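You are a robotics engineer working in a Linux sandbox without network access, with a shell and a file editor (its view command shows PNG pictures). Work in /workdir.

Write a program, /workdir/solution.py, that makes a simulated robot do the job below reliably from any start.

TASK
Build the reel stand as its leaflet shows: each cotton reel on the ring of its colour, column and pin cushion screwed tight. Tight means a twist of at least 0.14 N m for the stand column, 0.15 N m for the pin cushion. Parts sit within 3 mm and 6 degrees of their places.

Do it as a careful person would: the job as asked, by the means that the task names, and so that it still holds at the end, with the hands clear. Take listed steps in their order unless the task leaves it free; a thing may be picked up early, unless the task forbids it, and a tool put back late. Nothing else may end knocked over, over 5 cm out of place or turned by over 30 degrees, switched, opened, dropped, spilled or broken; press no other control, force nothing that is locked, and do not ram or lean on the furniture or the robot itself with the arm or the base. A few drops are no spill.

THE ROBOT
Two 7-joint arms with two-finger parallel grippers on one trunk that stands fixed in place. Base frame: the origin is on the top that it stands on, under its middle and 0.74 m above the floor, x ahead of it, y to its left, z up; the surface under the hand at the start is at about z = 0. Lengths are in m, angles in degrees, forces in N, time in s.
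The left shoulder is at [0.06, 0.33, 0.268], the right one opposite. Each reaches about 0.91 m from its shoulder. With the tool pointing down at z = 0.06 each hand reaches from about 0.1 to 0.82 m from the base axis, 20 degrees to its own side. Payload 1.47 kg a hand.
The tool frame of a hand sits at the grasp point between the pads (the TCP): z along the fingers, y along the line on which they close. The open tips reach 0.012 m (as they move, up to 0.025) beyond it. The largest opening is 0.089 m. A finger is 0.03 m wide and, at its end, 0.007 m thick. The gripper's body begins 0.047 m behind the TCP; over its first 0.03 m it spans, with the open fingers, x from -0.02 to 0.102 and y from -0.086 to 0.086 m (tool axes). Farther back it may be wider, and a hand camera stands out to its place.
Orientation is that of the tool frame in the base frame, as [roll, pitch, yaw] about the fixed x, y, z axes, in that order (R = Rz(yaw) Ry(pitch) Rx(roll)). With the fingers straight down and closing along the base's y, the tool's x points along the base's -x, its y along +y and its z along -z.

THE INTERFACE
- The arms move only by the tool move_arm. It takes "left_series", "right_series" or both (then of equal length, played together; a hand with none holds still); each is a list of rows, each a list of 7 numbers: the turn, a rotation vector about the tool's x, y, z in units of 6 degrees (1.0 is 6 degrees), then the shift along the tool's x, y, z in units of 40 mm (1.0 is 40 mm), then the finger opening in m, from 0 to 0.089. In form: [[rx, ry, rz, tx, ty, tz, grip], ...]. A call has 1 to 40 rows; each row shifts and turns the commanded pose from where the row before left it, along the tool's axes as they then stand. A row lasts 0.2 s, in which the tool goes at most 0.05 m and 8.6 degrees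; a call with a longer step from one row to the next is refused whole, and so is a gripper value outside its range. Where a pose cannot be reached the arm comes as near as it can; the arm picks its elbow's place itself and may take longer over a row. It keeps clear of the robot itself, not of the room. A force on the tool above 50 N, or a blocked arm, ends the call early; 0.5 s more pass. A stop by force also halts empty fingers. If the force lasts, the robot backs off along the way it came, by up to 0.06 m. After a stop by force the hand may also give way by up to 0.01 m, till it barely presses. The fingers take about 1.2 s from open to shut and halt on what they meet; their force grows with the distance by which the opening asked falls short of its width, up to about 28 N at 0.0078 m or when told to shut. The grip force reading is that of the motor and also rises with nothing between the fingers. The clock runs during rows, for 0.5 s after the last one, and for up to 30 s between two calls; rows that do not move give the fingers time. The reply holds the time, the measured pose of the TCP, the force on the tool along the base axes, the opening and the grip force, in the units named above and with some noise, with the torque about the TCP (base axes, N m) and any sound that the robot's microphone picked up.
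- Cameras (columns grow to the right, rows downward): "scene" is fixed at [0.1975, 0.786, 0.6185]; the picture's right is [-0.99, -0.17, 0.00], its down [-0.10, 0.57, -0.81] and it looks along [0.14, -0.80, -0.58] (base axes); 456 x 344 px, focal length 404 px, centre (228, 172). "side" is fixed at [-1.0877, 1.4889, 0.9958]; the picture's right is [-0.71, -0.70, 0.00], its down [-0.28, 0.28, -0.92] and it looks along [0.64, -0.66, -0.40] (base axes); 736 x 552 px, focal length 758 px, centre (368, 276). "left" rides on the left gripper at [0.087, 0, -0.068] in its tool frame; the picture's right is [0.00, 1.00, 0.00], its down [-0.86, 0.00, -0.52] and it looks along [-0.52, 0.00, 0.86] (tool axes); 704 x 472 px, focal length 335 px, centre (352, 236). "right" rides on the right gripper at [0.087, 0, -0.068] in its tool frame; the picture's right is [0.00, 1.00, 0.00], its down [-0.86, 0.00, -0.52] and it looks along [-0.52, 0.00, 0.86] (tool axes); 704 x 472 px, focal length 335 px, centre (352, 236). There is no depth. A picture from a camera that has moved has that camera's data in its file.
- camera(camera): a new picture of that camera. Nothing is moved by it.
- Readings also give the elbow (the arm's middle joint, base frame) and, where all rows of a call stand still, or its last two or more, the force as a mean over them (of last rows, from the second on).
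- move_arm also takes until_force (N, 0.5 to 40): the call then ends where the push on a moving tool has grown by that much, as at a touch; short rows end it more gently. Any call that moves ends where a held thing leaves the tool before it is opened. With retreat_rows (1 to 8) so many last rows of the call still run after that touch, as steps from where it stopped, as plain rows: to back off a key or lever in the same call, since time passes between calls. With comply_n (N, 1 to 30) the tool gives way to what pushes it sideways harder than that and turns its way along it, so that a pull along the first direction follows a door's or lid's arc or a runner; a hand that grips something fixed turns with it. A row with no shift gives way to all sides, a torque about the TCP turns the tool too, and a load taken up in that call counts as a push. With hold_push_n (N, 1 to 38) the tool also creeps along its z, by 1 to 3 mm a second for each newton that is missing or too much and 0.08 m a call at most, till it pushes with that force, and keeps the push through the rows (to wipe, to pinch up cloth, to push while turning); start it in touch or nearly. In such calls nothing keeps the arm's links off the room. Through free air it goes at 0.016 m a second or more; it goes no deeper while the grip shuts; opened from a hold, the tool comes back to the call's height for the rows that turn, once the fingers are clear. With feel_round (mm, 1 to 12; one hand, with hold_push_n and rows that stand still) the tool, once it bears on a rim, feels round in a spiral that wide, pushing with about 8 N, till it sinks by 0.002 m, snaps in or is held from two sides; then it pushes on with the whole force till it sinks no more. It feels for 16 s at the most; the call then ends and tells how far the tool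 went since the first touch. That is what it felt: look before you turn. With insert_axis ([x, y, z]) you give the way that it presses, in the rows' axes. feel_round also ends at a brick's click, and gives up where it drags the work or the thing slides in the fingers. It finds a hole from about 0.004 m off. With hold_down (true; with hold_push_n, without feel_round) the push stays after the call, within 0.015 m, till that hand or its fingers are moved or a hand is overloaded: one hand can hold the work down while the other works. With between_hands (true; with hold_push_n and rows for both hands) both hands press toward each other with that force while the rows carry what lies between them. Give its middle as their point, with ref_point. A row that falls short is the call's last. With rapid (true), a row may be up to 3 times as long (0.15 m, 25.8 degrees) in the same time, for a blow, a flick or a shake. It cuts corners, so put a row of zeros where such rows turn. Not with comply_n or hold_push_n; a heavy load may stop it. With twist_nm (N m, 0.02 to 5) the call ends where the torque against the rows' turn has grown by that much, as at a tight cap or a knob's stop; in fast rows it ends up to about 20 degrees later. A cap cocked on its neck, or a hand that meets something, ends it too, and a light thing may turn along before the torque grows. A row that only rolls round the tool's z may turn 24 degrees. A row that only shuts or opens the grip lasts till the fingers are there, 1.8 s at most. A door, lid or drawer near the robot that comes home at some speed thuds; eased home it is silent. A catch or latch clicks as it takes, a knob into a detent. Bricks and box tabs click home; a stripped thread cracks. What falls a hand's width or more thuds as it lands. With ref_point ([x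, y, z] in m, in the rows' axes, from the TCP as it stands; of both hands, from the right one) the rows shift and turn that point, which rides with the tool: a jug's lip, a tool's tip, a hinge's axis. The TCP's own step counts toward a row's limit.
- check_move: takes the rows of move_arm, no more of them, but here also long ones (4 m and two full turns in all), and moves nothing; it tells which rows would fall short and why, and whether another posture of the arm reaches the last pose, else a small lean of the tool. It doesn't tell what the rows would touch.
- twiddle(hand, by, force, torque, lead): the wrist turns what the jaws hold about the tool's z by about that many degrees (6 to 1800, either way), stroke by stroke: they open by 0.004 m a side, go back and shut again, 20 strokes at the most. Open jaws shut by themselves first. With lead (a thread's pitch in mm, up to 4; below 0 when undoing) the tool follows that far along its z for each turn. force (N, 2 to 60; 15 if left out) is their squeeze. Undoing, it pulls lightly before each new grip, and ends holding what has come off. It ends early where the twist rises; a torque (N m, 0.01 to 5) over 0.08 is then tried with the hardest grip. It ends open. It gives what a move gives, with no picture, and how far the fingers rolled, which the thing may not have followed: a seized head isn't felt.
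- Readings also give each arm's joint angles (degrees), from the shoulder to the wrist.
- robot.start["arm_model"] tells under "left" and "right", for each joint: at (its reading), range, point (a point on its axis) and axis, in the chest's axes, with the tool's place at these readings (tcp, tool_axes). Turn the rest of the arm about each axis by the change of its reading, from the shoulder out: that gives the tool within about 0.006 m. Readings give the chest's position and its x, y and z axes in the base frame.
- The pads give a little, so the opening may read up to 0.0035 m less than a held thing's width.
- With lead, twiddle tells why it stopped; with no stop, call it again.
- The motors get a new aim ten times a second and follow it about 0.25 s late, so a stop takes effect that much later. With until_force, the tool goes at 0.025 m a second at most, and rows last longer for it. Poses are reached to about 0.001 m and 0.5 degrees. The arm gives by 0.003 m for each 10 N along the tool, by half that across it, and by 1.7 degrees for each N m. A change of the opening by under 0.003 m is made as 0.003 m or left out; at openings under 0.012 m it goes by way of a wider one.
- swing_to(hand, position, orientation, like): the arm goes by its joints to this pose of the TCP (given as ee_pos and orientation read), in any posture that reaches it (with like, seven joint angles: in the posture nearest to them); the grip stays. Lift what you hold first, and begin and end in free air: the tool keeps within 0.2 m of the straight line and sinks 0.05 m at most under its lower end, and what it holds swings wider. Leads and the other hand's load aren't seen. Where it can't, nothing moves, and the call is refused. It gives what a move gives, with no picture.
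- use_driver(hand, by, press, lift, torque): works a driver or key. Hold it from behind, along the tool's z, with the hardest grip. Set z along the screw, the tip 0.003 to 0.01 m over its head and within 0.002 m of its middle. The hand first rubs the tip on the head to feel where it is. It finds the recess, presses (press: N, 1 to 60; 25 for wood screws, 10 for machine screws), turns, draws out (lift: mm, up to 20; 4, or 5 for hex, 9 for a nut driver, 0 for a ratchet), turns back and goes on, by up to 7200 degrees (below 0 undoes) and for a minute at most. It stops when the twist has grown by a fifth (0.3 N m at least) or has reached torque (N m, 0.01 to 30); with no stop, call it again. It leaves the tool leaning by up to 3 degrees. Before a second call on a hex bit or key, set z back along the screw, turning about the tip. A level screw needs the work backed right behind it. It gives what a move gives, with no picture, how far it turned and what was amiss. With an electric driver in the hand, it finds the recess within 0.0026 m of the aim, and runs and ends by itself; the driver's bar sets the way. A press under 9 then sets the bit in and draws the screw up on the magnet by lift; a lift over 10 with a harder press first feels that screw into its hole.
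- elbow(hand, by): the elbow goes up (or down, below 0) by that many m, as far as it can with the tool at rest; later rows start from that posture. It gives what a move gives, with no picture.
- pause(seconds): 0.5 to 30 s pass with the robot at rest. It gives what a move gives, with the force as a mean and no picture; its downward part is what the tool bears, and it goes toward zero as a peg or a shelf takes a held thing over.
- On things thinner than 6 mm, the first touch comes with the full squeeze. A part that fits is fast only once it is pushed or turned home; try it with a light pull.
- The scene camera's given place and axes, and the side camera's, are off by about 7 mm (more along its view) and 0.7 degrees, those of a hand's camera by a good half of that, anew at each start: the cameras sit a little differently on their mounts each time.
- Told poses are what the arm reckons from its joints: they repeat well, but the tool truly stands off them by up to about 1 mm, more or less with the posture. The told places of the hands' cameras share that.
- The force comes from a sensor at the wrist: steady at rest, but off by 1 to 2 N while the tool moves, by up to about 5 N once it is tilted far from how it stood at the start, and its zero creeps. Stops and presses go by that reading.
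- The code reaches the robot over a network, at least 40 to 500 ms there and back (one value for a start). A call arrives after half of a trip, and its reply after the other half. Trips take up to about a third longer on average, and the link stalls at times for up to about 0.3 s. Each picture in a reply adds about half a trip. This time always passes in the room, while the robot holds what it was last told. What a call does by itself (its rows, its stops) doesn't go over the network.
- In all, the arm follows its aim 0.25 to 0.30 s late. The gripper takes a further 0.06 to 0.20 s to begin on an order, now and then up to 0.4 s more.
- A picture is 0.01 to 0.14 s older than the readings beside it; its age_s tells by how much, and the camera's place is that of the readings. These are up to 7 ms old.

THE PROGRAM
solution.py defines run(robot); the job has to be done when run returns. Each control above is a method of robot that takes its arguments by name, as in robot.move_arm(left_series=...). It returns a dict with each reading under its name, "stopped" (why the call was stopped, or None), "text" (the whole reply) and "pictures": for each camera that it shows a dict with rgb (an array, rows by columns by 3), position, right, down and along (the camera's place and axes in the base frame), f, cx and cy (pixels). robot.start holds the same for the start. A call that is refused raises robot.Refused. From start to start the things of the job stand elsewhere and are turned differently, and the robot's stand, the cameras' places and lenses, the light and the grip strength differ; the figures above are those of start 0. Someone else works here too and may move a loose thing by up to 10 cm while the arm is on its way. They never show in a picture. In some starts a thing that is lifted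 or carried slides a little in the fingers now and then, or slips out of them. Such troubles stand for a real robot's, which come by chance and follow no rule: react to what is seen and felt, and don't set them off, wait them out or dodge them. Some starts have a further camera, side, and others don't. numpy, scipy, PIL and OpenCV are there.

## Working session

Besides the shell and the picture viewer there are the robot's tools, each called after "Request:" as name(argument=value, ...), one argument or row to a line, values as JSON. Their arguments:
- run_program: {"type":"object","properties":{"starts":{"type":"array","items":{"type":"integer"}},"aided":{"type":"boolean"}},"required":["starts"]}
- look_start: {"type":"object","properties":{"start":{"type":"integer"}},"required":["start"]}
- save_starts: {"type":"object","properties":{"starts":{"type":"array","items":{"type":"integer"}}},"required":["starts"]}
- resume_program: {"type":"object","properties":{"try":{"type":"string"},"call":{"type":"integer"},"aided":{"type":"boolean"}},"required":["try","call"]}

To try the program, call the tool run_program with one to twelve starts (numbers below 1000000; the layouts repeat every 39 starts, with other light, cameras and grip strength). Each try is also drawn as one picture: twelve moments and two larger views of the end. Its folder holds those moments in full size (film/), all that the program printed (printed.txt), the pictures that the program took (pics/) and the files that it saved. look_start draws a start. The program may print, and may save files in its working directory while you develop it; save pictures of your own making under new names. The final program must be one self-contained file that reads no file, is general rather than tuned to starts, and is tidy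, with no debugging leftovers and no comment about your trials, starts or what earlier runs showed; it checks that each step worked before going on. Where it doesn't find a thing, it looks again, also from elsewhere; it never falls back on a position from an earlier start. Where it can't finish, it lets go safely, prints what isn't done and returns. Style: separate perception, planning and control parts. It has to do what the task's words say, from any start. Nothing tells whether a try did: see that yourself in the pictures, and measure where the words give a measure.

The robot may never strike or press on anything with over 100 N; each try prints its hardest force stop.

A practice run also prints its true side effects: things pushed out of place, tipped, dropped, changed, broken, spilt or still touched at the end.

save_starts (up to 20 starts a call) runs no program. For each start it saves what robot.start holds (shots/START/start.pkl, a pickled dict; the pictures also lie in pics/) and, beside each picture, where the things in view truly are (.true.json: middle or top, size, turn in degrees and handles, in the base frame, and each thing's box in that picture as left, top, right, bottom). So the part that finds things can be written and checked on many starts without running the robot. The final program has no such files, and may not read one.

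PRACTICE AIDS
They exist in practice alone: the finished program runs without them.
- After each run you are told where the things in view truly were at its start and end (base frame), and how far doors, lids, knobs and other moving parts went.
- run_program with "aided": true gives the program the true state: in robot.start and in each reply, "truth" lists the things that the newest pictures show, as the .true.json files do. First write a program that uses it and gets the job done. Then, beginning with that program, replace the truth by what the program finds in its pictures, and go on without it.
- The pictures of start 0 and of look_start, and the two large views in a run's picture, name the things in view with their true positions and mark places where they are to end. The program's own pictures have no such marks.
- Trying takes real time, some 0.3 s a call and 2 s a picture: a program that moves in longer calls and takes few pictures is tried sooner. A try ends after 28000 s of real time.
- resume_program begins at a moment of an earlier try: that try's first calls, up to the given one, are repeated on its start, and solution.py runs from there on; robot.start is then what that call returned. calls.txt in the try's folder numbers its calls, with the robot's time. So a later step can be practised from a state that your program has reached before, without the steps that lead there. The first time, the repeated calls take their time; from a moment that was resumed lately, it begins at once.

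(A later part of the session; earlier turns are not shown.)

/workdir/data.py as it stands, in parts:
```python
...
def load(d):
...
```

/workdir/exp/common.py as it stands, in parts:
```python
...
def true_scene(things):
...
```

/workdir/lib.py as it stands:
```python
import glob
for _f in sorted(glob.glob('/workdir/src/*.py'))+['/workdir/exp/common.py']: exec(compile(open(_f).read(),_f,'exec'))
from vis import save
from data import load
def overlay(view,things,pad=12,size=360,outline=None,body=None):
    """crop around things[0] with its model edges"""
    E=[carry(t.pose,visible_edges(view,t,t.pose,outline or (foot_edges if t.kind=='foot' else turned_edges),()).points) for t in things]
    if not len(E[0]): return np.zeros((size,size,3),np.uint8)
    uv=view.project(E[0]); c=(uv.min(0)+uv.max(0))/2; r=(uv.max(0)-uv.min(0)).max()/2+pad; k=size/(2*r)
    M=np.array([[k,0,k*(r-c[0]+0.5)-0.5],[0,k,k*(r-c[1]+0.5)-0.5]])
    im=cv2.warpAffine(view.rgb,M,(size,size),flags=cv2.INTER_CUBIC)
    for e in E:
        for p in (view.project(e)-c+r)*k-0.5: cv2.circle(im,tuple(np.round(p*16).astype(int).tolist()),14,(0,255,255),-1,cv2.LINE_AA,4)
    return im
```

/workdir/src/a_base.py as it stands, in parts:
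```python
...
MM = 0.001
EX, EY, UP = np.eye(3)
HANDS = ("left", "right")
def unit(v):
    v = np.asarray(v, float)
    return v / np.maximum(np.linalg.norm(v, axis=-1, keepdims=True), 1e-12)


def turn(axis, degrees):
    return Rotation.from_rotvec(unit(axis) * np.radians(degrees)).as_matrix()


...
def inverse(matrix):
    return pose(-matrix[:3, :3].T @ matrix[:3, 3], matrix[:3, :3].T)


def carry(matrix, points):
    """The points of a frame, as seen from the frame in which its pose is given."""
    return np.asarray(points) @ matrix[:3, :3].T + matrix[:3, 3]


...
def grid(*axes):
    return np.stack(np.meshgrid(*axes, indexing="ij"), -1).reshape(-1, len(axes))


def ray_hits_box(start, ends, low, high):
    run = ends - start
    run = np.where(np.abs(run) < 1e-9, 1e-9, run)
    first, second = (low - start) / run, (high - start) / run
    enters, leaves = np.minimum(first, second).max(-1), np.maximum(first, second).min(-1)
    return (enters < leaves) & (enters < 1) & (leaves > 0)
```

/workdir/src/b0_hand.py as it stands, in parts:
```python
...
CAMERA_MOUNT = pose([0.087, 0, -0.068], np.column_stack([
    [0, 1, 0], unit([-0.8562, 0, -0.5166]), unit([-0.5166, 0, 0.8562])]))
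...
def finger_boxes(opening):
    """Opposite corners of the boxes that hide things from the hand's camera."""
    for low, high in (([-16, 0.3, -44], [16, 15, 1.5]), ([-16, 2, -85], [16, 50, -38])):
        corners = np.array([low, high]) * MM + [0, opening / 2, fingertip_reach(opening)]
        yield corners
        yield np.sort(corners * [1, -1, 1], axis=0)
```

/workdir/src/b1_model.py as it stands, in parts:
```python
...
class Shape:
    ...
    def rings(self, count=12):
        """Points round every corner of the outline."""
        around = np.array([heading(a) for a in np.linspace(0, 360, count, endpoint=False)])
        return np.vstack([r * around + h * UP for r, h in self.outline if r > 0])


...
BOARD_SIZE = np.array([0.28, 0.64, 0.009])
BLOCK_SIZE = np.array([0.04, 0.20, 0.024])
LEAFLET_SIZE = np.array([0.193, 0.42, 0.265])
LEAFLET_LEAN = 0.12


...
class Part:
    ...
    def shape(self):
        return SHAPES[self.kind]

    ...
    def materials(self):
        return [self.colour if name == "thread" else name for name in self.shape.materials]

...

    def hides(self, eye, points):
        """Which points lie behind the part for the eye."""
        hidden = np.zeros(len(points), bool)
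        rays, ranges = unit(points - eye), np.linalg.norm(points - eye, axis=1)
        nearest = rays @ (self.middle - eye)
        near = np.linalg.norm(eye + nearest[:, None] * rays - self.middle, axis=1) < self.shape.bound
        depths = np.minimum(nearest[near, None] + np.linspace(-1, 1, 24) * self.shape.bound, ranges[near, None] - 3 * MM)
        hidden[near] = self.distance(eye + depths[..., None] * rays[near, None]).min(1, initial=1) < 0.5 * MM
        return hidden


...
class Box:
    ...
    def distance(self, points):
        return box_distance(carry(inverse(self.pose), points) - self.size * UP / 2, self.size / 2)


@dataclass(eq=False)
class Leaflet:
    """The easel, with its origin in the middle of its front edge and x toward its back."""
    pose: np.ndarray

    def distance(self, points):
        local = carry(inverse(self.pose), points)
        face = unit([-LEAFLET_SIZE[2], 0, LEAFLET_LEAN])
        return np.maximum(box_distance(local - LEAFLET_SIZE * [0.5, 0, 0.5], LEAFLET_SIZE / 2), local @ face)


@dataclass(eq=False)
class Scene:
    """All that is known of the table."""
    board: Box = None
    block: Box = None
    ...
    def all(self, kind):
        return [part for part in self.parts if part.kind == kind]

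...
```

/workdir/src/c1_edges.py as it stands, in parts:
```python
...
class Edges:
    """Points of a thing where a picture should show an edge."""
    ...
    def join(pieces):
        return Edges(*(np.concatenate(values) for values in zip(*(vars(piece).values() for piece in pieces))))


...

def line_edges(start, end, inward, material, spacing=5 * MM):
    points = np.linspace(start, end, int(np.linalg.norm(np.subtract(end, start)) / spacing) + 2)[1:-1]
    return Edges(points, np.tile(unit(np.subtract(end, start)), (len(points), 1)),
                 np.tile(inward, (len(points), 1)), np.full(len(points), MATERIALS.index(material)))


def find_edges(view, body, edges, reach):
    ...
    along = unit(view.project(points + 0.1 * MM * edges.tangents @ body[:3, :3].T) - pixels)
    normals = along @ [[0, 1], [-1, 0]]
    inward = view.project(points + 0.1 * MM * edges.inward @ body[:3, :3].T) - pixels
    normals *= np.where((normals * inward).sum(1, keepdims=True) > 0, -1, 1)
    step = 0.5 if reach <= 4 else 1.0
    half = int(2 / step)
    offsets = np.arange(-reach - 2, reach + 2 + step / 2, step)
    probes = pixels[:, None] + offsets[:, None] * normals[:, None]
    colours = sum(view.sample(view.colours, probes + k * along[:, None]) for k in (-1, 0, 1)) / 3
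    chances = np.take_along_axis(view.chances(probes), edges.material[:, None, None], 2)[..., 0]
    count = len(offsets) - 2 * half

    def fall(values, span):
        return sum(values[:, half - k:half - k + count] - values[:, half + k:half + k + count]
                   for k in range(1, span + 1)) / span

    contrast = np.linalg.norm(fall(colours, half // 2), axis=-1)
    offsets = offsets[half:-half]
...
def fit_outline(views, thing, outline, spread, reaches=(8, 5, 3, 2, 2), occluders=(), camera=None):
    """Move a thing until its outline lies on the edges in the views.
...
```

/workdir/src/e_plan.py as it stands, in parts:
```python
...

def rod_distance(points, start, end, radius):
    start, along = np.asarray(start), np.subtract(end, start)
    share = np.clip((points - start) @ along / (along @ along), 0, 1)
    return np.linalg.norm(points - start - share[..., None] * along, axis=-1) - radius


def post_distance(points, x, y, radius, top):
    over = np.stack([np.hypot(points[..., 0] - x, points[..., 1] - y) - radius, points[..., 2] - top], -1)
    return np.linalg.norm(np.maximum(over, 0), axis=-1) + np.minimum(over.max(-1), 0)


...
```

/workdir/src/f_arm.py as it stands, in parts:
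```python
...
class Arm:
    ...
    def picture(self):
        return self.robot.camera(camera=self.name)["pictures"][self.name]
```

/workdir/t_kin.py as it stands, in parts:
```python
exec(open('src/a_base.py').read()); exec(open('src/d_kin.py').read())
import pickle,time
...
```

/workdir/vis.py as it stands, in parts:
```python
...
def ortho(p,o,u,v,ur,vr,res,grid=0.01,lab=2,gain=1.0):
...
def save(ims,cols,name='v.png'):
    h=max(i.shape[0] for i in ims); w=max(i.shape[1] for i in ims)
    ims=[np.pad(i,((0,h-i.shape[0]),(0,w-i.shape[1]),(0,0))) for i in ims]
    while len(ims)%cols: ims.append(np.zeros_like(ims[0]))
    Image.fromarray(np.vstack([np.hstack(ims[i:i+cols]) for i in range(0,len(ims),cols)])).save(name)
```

View /workdir/v.png

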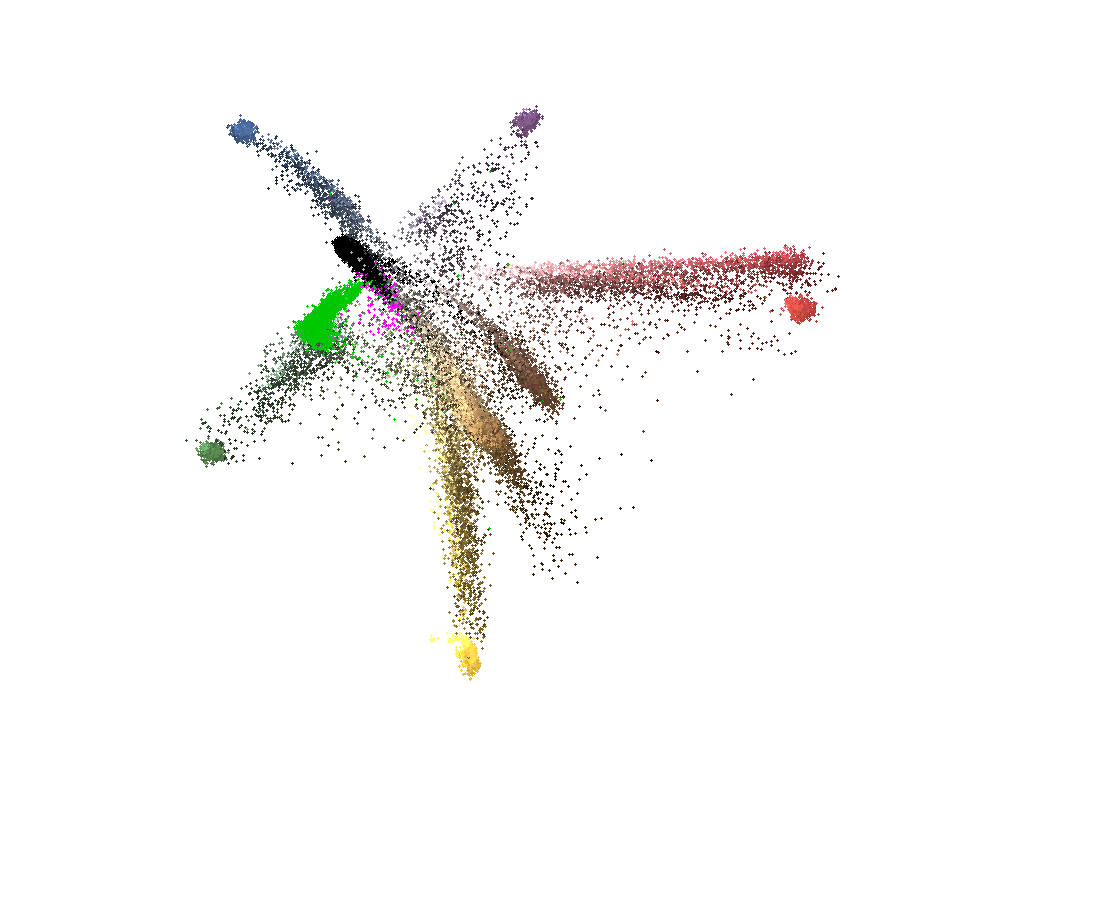

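```bash
cd /workdir; sed -i 's/"brass"/"yellow"/g; s/"steel"/"grey"/g' src/b1_model.py; cat > src/c0_view.py <<'E'
# =============================================================================
# Perception: pictures and the materials in them
# =============================================================================

# A colour is (log red/green, log blue/green, log brightness). Sheen and shade spread a material
# along a line in the first two: its pale end, its pure end, the line's width, the range of
# brightness and how common the material is.
COLOUR_LINES = {
    "wood": ((0.12, -0.16), (0.29, -0.45), 0.035, (4.1, 5.5), 1.0),
    "red": ((0.24, 0.05), (0.93, 0.03), 0.06, (3.5, 5.4), 0.7),
    "yellow": ((0.13, -0.36), (0.18, -0.91), 0.04, (3.8, 5.4), 0.5),
    "green": ((-0.19, -0.15), (-0.40, -0.38), 0.045, (3.4, 5.0), 0.4),
    "blue": ((-0.16, 0.22), (-0.34, 0.43), 0.035, (3.5, 5.2), 0.4),
    "purple": ((0.06, 0.16), (0.31, 0.45), 0.05, (3.4, 5.2), 0.4),
    "dark": ((0.17, -0.06), (0.37, -0.27), 0.04, (3.4, 4.8), 1.0),
    "grey": ((-0.01, 0.01), (0.03, -0.04), 0.028, (4.0, 5.6), 0.5),
    "hole": ((-0.05, 0.05), (0.25, -0.25), 0.12, (2.0, 3.2), 2.0),
    "table": ((-0.08, 0.02), (-0.17, -0.09), 0.025, (3.9, 5.4), 2.0),
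    "felt": ((-0.05, 0.08), (-0.11, 0.15), 0.02, (3.9, 5.4), 2.0),
}
MATERIALS = tuple(COLOUR_LINES)


class Palette:
    """A table of how likely each material is for each colour."""

    LOW, CELL, COUNT = np.float32([-0.7, -1.2, 2.0]), np.float32([0.0125, 0.0125, 0.25]), (150, 150, 15)

    def __init__(self):
        colours = self.LOW + (grid(*map(np.arange, self.COUNT)) + 0.5) * self.CELL
        noise = 1.2 * np.exp(-colours[:, 2])
        densities = []
        for pale, pure, width, (dim, bright), share in COLOUR_LINES.values():
            width = np.hypot(width, noise)
            off = rod_distance(colours[:, :2], pale, pure, 0) / width
            beyond = np.maximum(0, np.maximum(dim - colours[:, 2], colours[:, 2] - bright)) / 0.2
            area = width * (2.5 * width + np.linalg.norm(np.subtract(pure, pale)))
            densities.append(share / area * (1 + (off ** 2 + beyond ** 2) / 8) ** -5)
        total = np.sum(densities, 0) + 0.3
        self.chances = np.float32(np.transpose(densities) / total[:, None])
        self.log_density = np.log(total)

    def cells(self, colours):
        cells = np.clip(((colours - self.LOW) / self.CELL).astype(np.int32), 0, np.int32(self.COUNT) - 1)
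        return (cells[..., 0] * self.COUNT[1] + cells[..., 1]) * self.COUNT[2] + cells[..., 2]

    def cast_of(self, colours):
        """The colour cast whose removal makes the colours most like the known materials."""
        cast = np.zeros(3)
        for step in (0.02, 0.004):
            casts = cast + step * grid(np.arange(-9, 10), np.arange(-9, 10), [0])
            cast = casts[np.argmax([self.log_density[self.cells(colours - each)].mean() for each in casts])]
        return np.float32(cast)


PALETTE = Palette()


@dataclass(eq=False)
class Camera:
    """What is known of a hand's camera."""
    mount: np.ndarray = field(default_factory=CAMERA_MOUNT.copy)
    cast: np.ndarray = field(default_factory=lambda: np.zeros(3, np.float32))


class View:
    """One picture from a hand's camera."""

    def __init__(self, picture, camera, tool, opening):
        self.camera, self.tool, self.opening = camera, tool, opening
        self.focal, self.centre = picture["f"], np.array([picture["cx"], picture["cy"]])
        self.rgb = picture["rgb"]
        self.size = np.array(self.rgb.shape[1::-1])
        smooth = cv2.GaussianBlur(self.rgb.astype(np.float32), (0, 0), 0.7)
        self.colours = smooth @ np.float32([[0.33, 1.2, 0.6], [0.33, -1.2, 0.6], [0.33, 0, -1.2]])
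        self.classify()

    def log_colours(self):
        logs = np.log(cv2.GaussianBlur(self.rgb.astype(np.float32), (0, 0), 0.9) + 8)
        return logs @ np.float32([[1, 0, 1 / 3], [-1, -1, 1 / 3], [0, 1, 1 / 3]])

    def classify(self):
        self.cells = PALETTE.cells(self.log_colours() - self.camera.cast)

    @property
    def pose(self):
        return self.tool @ self.camera.mount

    @property
    def eye(self):
        return self.pose[:3, 3]

    def project(self, points):
        local = carry(inverse(self.pose), points)
        return self.focal * local[..., :2] / np.maximum(local[..., 2:], MM) + self.centre

    def colours_at(self, pixels):
        return cv2.remap(self.colours, np.float32(pixels - 0.5), None, cv2.INTER_LINEAR,
                         borderMode=cv2.BORDER_REPLICATE)

    def lookup(self, image, pixels):
        columns, rows = (np.clip(pixels[..., k], 0, self.size[k] - 1).astype(np.intp) for k in (0, 1))
        return image[rows, columns]

    def chance(self, pixels, material):
        return PALETTE.chances[self.lookup(self.cells, pixels), material]

    def sees(self, points, occluders=()):
        """Which points lie in the picture, hidden neither by the fingers nor by the occluders."""
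        pixels = self.project(points)
        seen = ((pixels > 4) & (pixels < self.size - 4)).all(-1)
        local, eye = carry(inverse(self.tool), points), self.camera.mount[:3, 3]
        for low, high in finger_boxes(self.opening):
            seen &= ~ray_hits_box(eye, local, low, high)
        for thing in occluders:
            seen[seen] = ~thing.hides(self.eye, points[seen])
        return seen

    def clear_of(self, hulls):
        """Mask of the pixels that show neither the fingers nor any of these convex bodies."""
        mask = np.zeros(self.size[::-1], np.uint8)
        mask[2:-2, 2:-2] = 1
        fingers = [carry(self.tool, grid(*box.T)) for box in finger_boxes(self.opening)]
        for corners in fingers + list(hulls):
            corners = corners[carry(inverse(self.pose), corners)[:, 2] > 10 * MM]
            if len(corners) > 2:
                outline = cv2.convexHull(np.int32(np.clip(self.project(corners), -9000, 9000)))
                cv2.fillConvexPoly(mask, outline, 0)
        return cv2.erode(mask, np.ones((3, 3), np.uint8))


def balance_colours(camera, views):
    colours = np.vstack([view.log_colours()[5:view.size[1] * 6 // 10:13, 5::17].reshape(-1, 3) for view in views])
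    camera.cast = PALETTE.cast_of(colours)
    for view in views:
        view.classify()
E
python3 - <<'E'
s=open('src/c1_edges.py').read()
s=s.replace("view.sample(view.colours, probes + k * along[:, None])","view.colours_at(probes + k * along[:, None])")
s=s.replace("np.take_along_axis(view.chances(probes), edges.material[:, None, None], 2)[..., 0]","view.chance(probes, edges.material[:, None])")
s=s.replace('''def line_edges(''','''def polygon_edges(corners, material):
    corners = np.asarray(corners, float)
    return Edges.join([line_edges(start, end, unit(corners.mean(0) - (start + end) / 2), material)
                       for start, end in zip(corners, np.roll(corners, -1, 0))])


def rectangle(half_x, half_y, z):
    return np.array([[-1, -1, 1], [1, -1, 1], [1, 1, 1], [-1, 1, 1]]) * [half_x, half_y, z]


def board_edges(_board, _eye):
    return polygon_edges(rectangle(*(BOARD_SIZE[:2] / 2 - BOARD_FRAME), BOARD_SIZE[2]), "felt")


def block_edges(_block, _eye):
    return polygon_edges(rectangle(*(BLOCK_SIZE[:2] / 2), BLOCK_SIZE[2]), "wood")


def leaflet_edges(_leaflet, _eye):
    return polygon_edges(LEAFLET_FACE, "grey")


def line_edges(''')
open('src/c1_edges.py','w').write(s)
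s=open('src/e_plan.py').read()
a=s.index('def rod_distance'); b=s.index('def post_distance')
rod=s[a:b]; open('src/e_plan.py','w').write(s[:a]+s[b:])
open('src/a_base.py','a').write('\n\n'+rod.rstrip()+'\n')
s=open('src/b1_model.py').read()
s=s.replace('''LEAFLET_LEAN = 0.12
''','''LEAFLET_LEAN = 0.16
LEAFLET_FACE = np.array([[0, -0.21, 0.003], [0, 0.21, 0.003], [LEAFLET_LEAN, 0.21, 0.265], [LEAFLET_LEAN, -0.21, 0.265]])
BOARD_FRAME = 6 * MM
PIN_SPACING, PIN_DEPTH_IN_BLOCK = 40 * MM, 20 * MM
''')
s=s.replace('''    def hides(self, eye, points):
        """Which points lie behind the part''','''    def hulls(self):
        return [carry(self.pose, self.shape.rings(16))]

    def hides(self, eye, points):
        """Which points lie behind the part''')
s=s.replace('''self.size * UP / 2, self.size / 2)
''','''self.size * UP / 2, self.size / 2)

    def hulls(self):
        return [carry(self.pose, self.size * grid([-0.5, 0.5], [-0.5, 0.5], [0, 1]))]

    def hides(self, eye, points):
        to_box = inverse(self.pose)
        return ray_hits_box(carry(to_box, eye), carry(to_box, points), self.size * [-0.5, -0.5, 0] + MM,
                            self.size * [0.5, 0.5, 1] - MM)
''')
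s=s.replace('''local @ face)
''','''local @ face)

    def hulls(self):
        return [carry(self.pose, np.vstack([np.linspace(LEAFLET_FACE[0], LEAFLET_FACE[3], 9),
                                            np.linspace(LEAFLET_FACE[1], LEAFLET_FACE[2], 9),
                                            LEAFLET_FACE[:2] + LEAFLET_SIZE[0] * EX]))]
''')
open('src/b1_model.py','w').write(s)
E
cat > m4.py <<'E'
from lib import *
from vis import ortho
o,tr=pickle.load(open('runs/006_start7/close.pkl','rb'))
cams={h:Camera() for h in HANDS}
V=[(t,h,View(p,cams[h],T,0.089)) for t,h,p,T in o]
for h in HANDS:
    balance_colours(cams[h],[v for t,hh,v in V if hh==h]); print(cams[h].cast)
    foot=Part('foot',pose([0.296,0.035,0.009],turn(UP,1)))
    f=fit_outline([v for t,hh,v in V if t=='foot' and hh==h],foot,foot_edges,[10,10,5,2,2,5],(14,12,8,5,3,2,2),camera=cams[h])
def P(v): return dict(rgb=v.rgb,position=v.eye,right=v.pose[:3,0],down=v.pose[:3,1],along=v.pose[:3,2],f=v.focal,cx=352,cy=236)
lf=true_scene(tr).leaflet
v=[v for t,h,v in V if t=='leaflet'][0]
ims=[ortho(P(v),carry(lf.pose,[0,0.21,0]),-lf.pose[:3,0],UP,(-0.22,0.05),(-0.02,0.28),0.0005,gain=1.3)]
data,tr=load('runs/007_start57'); cam=Camera(); V=[(t,View(p,cam,T,0.089)) for t,h,p,T,_ in data if h=='left']
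balance_colours(cam,[v for t,v in V]); print(cam.cast)
f=fit_outline([v for t,v in V],Part('foot',pose([0.324,0.042,0.009],turn(UP,4))),foot_edges,[10,10,5,2,2,5],(14,12,8,5,3,2,2),camera=cam)
sc=true_scene(tr)
ims.append(ortho(P(V[1][1]),carry(sc.board.pose,[-0.14,0.32,0.009]),sc.board.pose[:3,0],sc.board.pose[:3,1],(-0.03,0.05),(-0.05,0.03),0.00015,grid=0.005))
cols=np.array([[230,190,120],[255,0,0],[255,255,0],[0,255,0],[0,0,255],[160,0,255],[110,50,10],[255,255,255],[0,0,0],[40,90,70],[110,130,170]])
for v in (V[0][1],V[4][1]): ims.append((PALETTE.chances[v.cells]@cols).astype(np.uint8))
save(ims,2)
E
python3 m4.py
```

```text
[ 0.004 -0.068  0.   ]
[ 0.02  -0.064  0.   ]
[-0.032 -0.02   0.   ]
```

View /workdir/v.png

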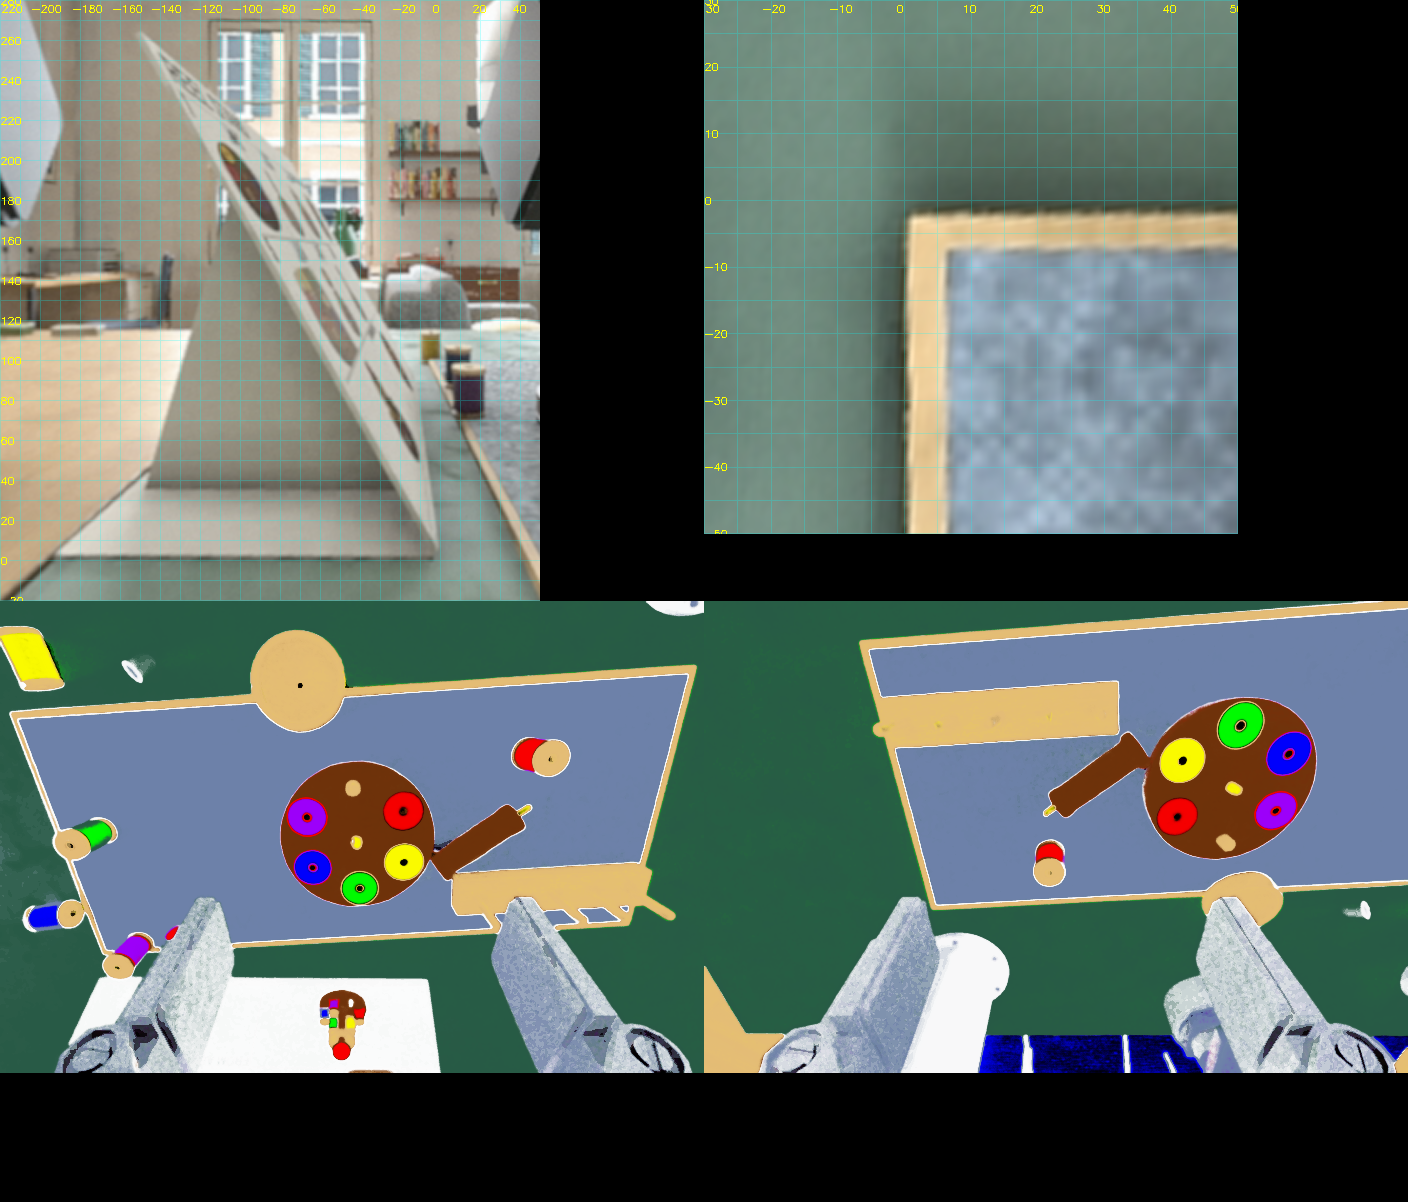

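```bash
cd /workdir && ls -la . src exp && cat build.sh && cat src/a_base.py src/b0_hand.py
```

```text
.:
total 30208
drwxr-xr-x  9 agent agent     4096 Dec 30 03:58 .
drwxr-xr-x 22 root  root      4096 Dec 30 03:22 ..
-rw-r--r--  1 agent agent 20942358 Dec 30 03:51 O006.pkl
-rw-r--r--  1 agent agent  2304263 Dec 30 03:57 S.pkl
drwxr-xr-x  2 agent agent     4096 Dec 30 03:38 __pycache__
-rwxr-xr-x  1 agent agent      301 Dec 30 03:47 build.sh
-rw-r--r--  1 agent agent     2546 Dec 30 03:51 cal0.py
-rw-r--r--  1 agent agent     2175 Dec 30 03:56 col1.py
-rw-r--r--  1 agent agent      857 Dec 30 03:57 col2.py
-rw-r--r--  1 agent agent      477 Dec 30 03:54 data.py
-rw-r--r--  1 agent agent     2052 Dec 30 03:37 dev0.py
drwxr-xr-x  2 agent agent     4096 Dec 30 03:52 exp
-rw-r--r--  1 agent agent      896 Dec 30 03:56 lib.py
-rw-r--r--  1 agent agent      495 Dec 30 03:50 m1.py
-rw-r--r--  1 agent agent     1408 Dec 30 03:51 m2.py
-rw-r--r--  1 agent agent     1240 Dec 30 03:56 m3.py
-rw-r--r--  1 agent agent     1482 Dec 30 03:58 m4.py
-rw-r--r--  1 agent agent  5273909 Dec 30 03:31 m_scene.png
drwxr-xr-x  2 agent agent     4096 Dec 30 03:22 pics
drwxr-xr-x 12 agent agent     4096 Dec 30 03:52 runs
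drwxr-xr-x 42 agent agent     4096 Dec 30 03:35 shots
-rw-r--r--  1 agent agent    30549 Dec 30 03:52 solution.py
drwxr-xr-x  2 agent agent     4096 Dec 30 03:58 src
drwxr-xr-x  3 agent agent     4096 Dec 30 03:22 start0
-rw-r--r--  1 agent agent      732 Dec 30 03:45 t_kin.py
-rw-r--r--  1 agent agent      841 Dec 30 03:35 tab.py
-rw-r--r--  1 agent agent   920039 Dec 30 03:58 v.png
-rw-r--r--  1 agent agent  1344342 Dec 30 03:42 v2.png
-rw-r--r--  1 agent agent     1681 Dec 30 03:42 vis.py
-rw-r--r--  1 agent agent      232 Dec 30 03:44 x005.npy
-rw-r--r--  1 agent agent      405 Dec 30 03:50 x006.pkl

exp:
total 20
drwxr-xr-x 2 agent agent 4096 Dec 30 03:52 .
drwxr-xr-x 9 agent agent 4096 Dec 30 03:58 ..
-rw-r--r-- 1 agent agent 2581 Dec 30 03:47 common.py
-rw-r--r-- 1 agent agent 2209 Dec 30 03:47 e1.py
-rw-r--r-- 1 agent agent 1243 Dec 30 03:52 e2.py

src:
total 68
drwxr-xr-x 2 agent agent 4096 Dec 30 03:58 .
drwxr-xr-x 9 agent agent 4096 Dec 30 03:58 ..
-rw-r--r-- 1 agent agent 3223 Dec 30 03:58 a_base.py
-rw-r--r-- 1 agent agent 1945 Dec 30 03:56 b0_hand.py
-rw-r--r-- 1 agent agent 9114 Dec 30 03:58 b1_model.py
-rw-r--r-- 1 agent agent 6215 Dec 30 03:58 c0_view.py
-rw-r--r-- 1 agent agent 8969 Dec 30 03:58 c1_edges.py
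-rw-r--r-- 1 agent agent 5313 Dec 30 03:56 d_kin.py
-rw-r--r-- 1 agent agent 7868 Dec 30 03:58 e_plan.py
-rw-r--r-- 1 agent agent 3504 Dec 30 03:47 f_arm.py
#!/bin/bash
# usage: build.sh [exp file]   -> solution.py
cd /workdir
{ first=1; for f in src/*.py; do [ $first = 1 ] || printf '\n\n'; first=0; cat $f; done; if [ -n "$1" ]; then printf '\n\n'; cat exp/common.py "$@"; fi; } > solution.py
python3 -c "import ast;ast.parse(open('solution.py').read())"
"""Build the reel stand as its leaflet shows."""
from dataclasses import dataclass, field, replace

import cv2
import numpy as np
from scipy import ndimage
from scipy.sparse.csgraph import dijkstra
from scipy.spatial.transform import Rotation

# =============================================================================
# Geometry. Poses are 4 x 4 matrices; lengths in m, angles in degrees.
# =============================================================================

MM = 0.001
EX, EY, UP = np.eye(3)
HANDS = ("left", "right")


def unit(v):
    v = np.asarray(v, float)
    return v / np.maximum(np.linalg.norm(v, axis=-1, keepdims=True), 1e-12)


def turn(axis, degrees):
    return Rotation.from_rotvec(unit(axis) * np.radians(degrees)).as_matrix()


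def heading(degrees):
    return np.array([np.cos(np.radians(degrees)), np.sin(np.radians(degrees)), 0.0])


def bearing(v):
    return float(np.degrees(np.arctan2(v[1], v[0])))


def angle_between(a, b):
    return float(np.degrees(np.arccos(np.clip(unit(a) @ unit(b), -1, 1))))


def pose(position=(0, 0, 0), rotation=np.eye(3)):
    matrix = np.eye(4)
    matrix[:3, :3], matrix[:3, 3] = rotation, position
    return matrix


def inverse(matrix):
    return pose(-matrix[:3, :3].T @ matrix[:3, 3], matrix[:3, :3].T)


def carry(matrix, points):
    """The points of a frame, as seen from the frame in which its pose is given."""
    return np.asarray(points) @ matrix[:3, :3].T + matrix[:3, 3]


def shifted(matrix, offset):
    return pose(matrix[:3, 3] + offset, matrix[:3, :3])


def nudged(matrix, step):
    """The pose after a small shift and turn (radians), both in its own axes."""
    return matrix @ pose(step[:3], Rotation.from_rotvec(step[3:]).as_matrix())


def axes_along(z_axis, x_hint=EX):
    z_axis = unit(z_axis)
    if abs(z_axis @ unit(x_hint)) > 0.99:
        x_hint = UP if abs(z_axis[2]) < 0.7 else EY
    y_axis = unit(np.cross(z_axis, x_hint))
    return np.column_stack([np.cross(y_axis, z_axis), y_axis, z_axis])


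def between(first, second, share):
    rotvec = Rotation.from_matrix(first[:3, :3].T @ second[:3, :3]).as_rotvec()
    return pose(first[:3, 3] + share * (second[:3, 3] - first[:3, 3]),
                first[:3, :3] @ Rotation.from_rotvec(share * rotvec).as_matrix())


def separation(first, second):
    """Distance and angle between two poses."""
    angle = Rotation.from_matrix(first[:3, :3].T @ second[:3, :3]).magnitude()
    return float(np.linalg.norm(first[:3, 3] - second[:3, 3])), float(np.degrees(angle))


def grid(*axes):
    return np.stack(np.meshgrid(*axes, indexing="ij"), -1).reshape(-1, len(axes))


def ray_hits_box(start, ends, low, high):
    run = ends - start
    run = np.where(np.abs(run) < 1e-9, 1e-9, run)
    first, second = (low - start) / run, (high - start) / run
    enters, leaves = np.minimum(first, second).max(-1), np.maximum(first, second).min(-1)
    return (enters < leaves) & (enters < 1) & (leaves > 0)


def rod_distance(points, start, end, radius):
    start, along = np.asarray(start), np.subtract(end, start)
    share = np.clip((points - start) @ along / (along @ along), 0, 1)
    return np.linalg.norm(points - start - share[..., None] * along, axis=-1) - radius
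# =============================================================================
# The hand, in its tool frame
# =============================================================================

WIDE_OPEN = 0.089
CAMERA_MOUNT = pose([0.087, 0, -0.068], np.column_stack([
    [0, 1, 0], unit([-0.8562, 0, -0.5166]), unit([-0.5166, 0, 0.8562])]))


def fingertip_reach(opening):
    """How far the tips stand beyond the TCP; they swing on 55 mm links."""
    sideways = 0.0355 - (WIDE_OPEN - opening) / 2
    return float(np.sqrt(0.055 ** 2 - sideways ** 2) - 0.030)


def spheres(centres, radius):
    centres = np.asarray(centres, float).reshape(-1, 3)
    return np.column_stack([centres, np.full(len(centres), radius)])


PALM = MM * np.vstack([
    spheres(grid([-15, 15], [-40, -20, 0, 20, 40], [-58, -78]), 13),
    spheres(grid([-14, 14], [-28, 0, 28], [-100, -135]), 26),
    spheres([0, 0, -175], 48),
    spheres(grid([-47], [-14, 0, 14], [-92, -113]), 15),
    spheres(grid([92], [-6, 6], [-82]), 21),
    spheres(np.linspace([45, 0, -118], [75, 0, -95], 3), 11)])


def finger_spheres(opening):
    across = np.linspace(-12, 12, 5)
    one = np.vstack([spheres(grid(across, [3.5], [-3, -8]), 3.5),
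                     spheres(grid(across * 0.75, [6.5], [-17, -25, -33, -40]), 7),
                     spheres(grid([-6, 6], [11], [-48]), 10),
                     spheres(grid([0], [22], [-62]), 13),
                     spheres(grid([0], [36], [-74]), 11)]) * MM
    one[:, :3] += [0, opening / 2, fingertip_reach(opening)]
    return np.vstack([one, one * [1, -1, 1, 1]])


def finger_boxes(opening):
    """Opposite corners of the boxes that hide things from the hand's camera."""
    for low, high in (([-16, 0.3, -44], [16, 15, 1.5]), ([-16, 2, -85], [16, 50, -38])):
        corners = np.array([low, high]) * MM + [0, opening / 2, fingertip_reach(opening)]
        yield corners
        yield np.sort(corners * [1, -1, 1], axis=0)
```

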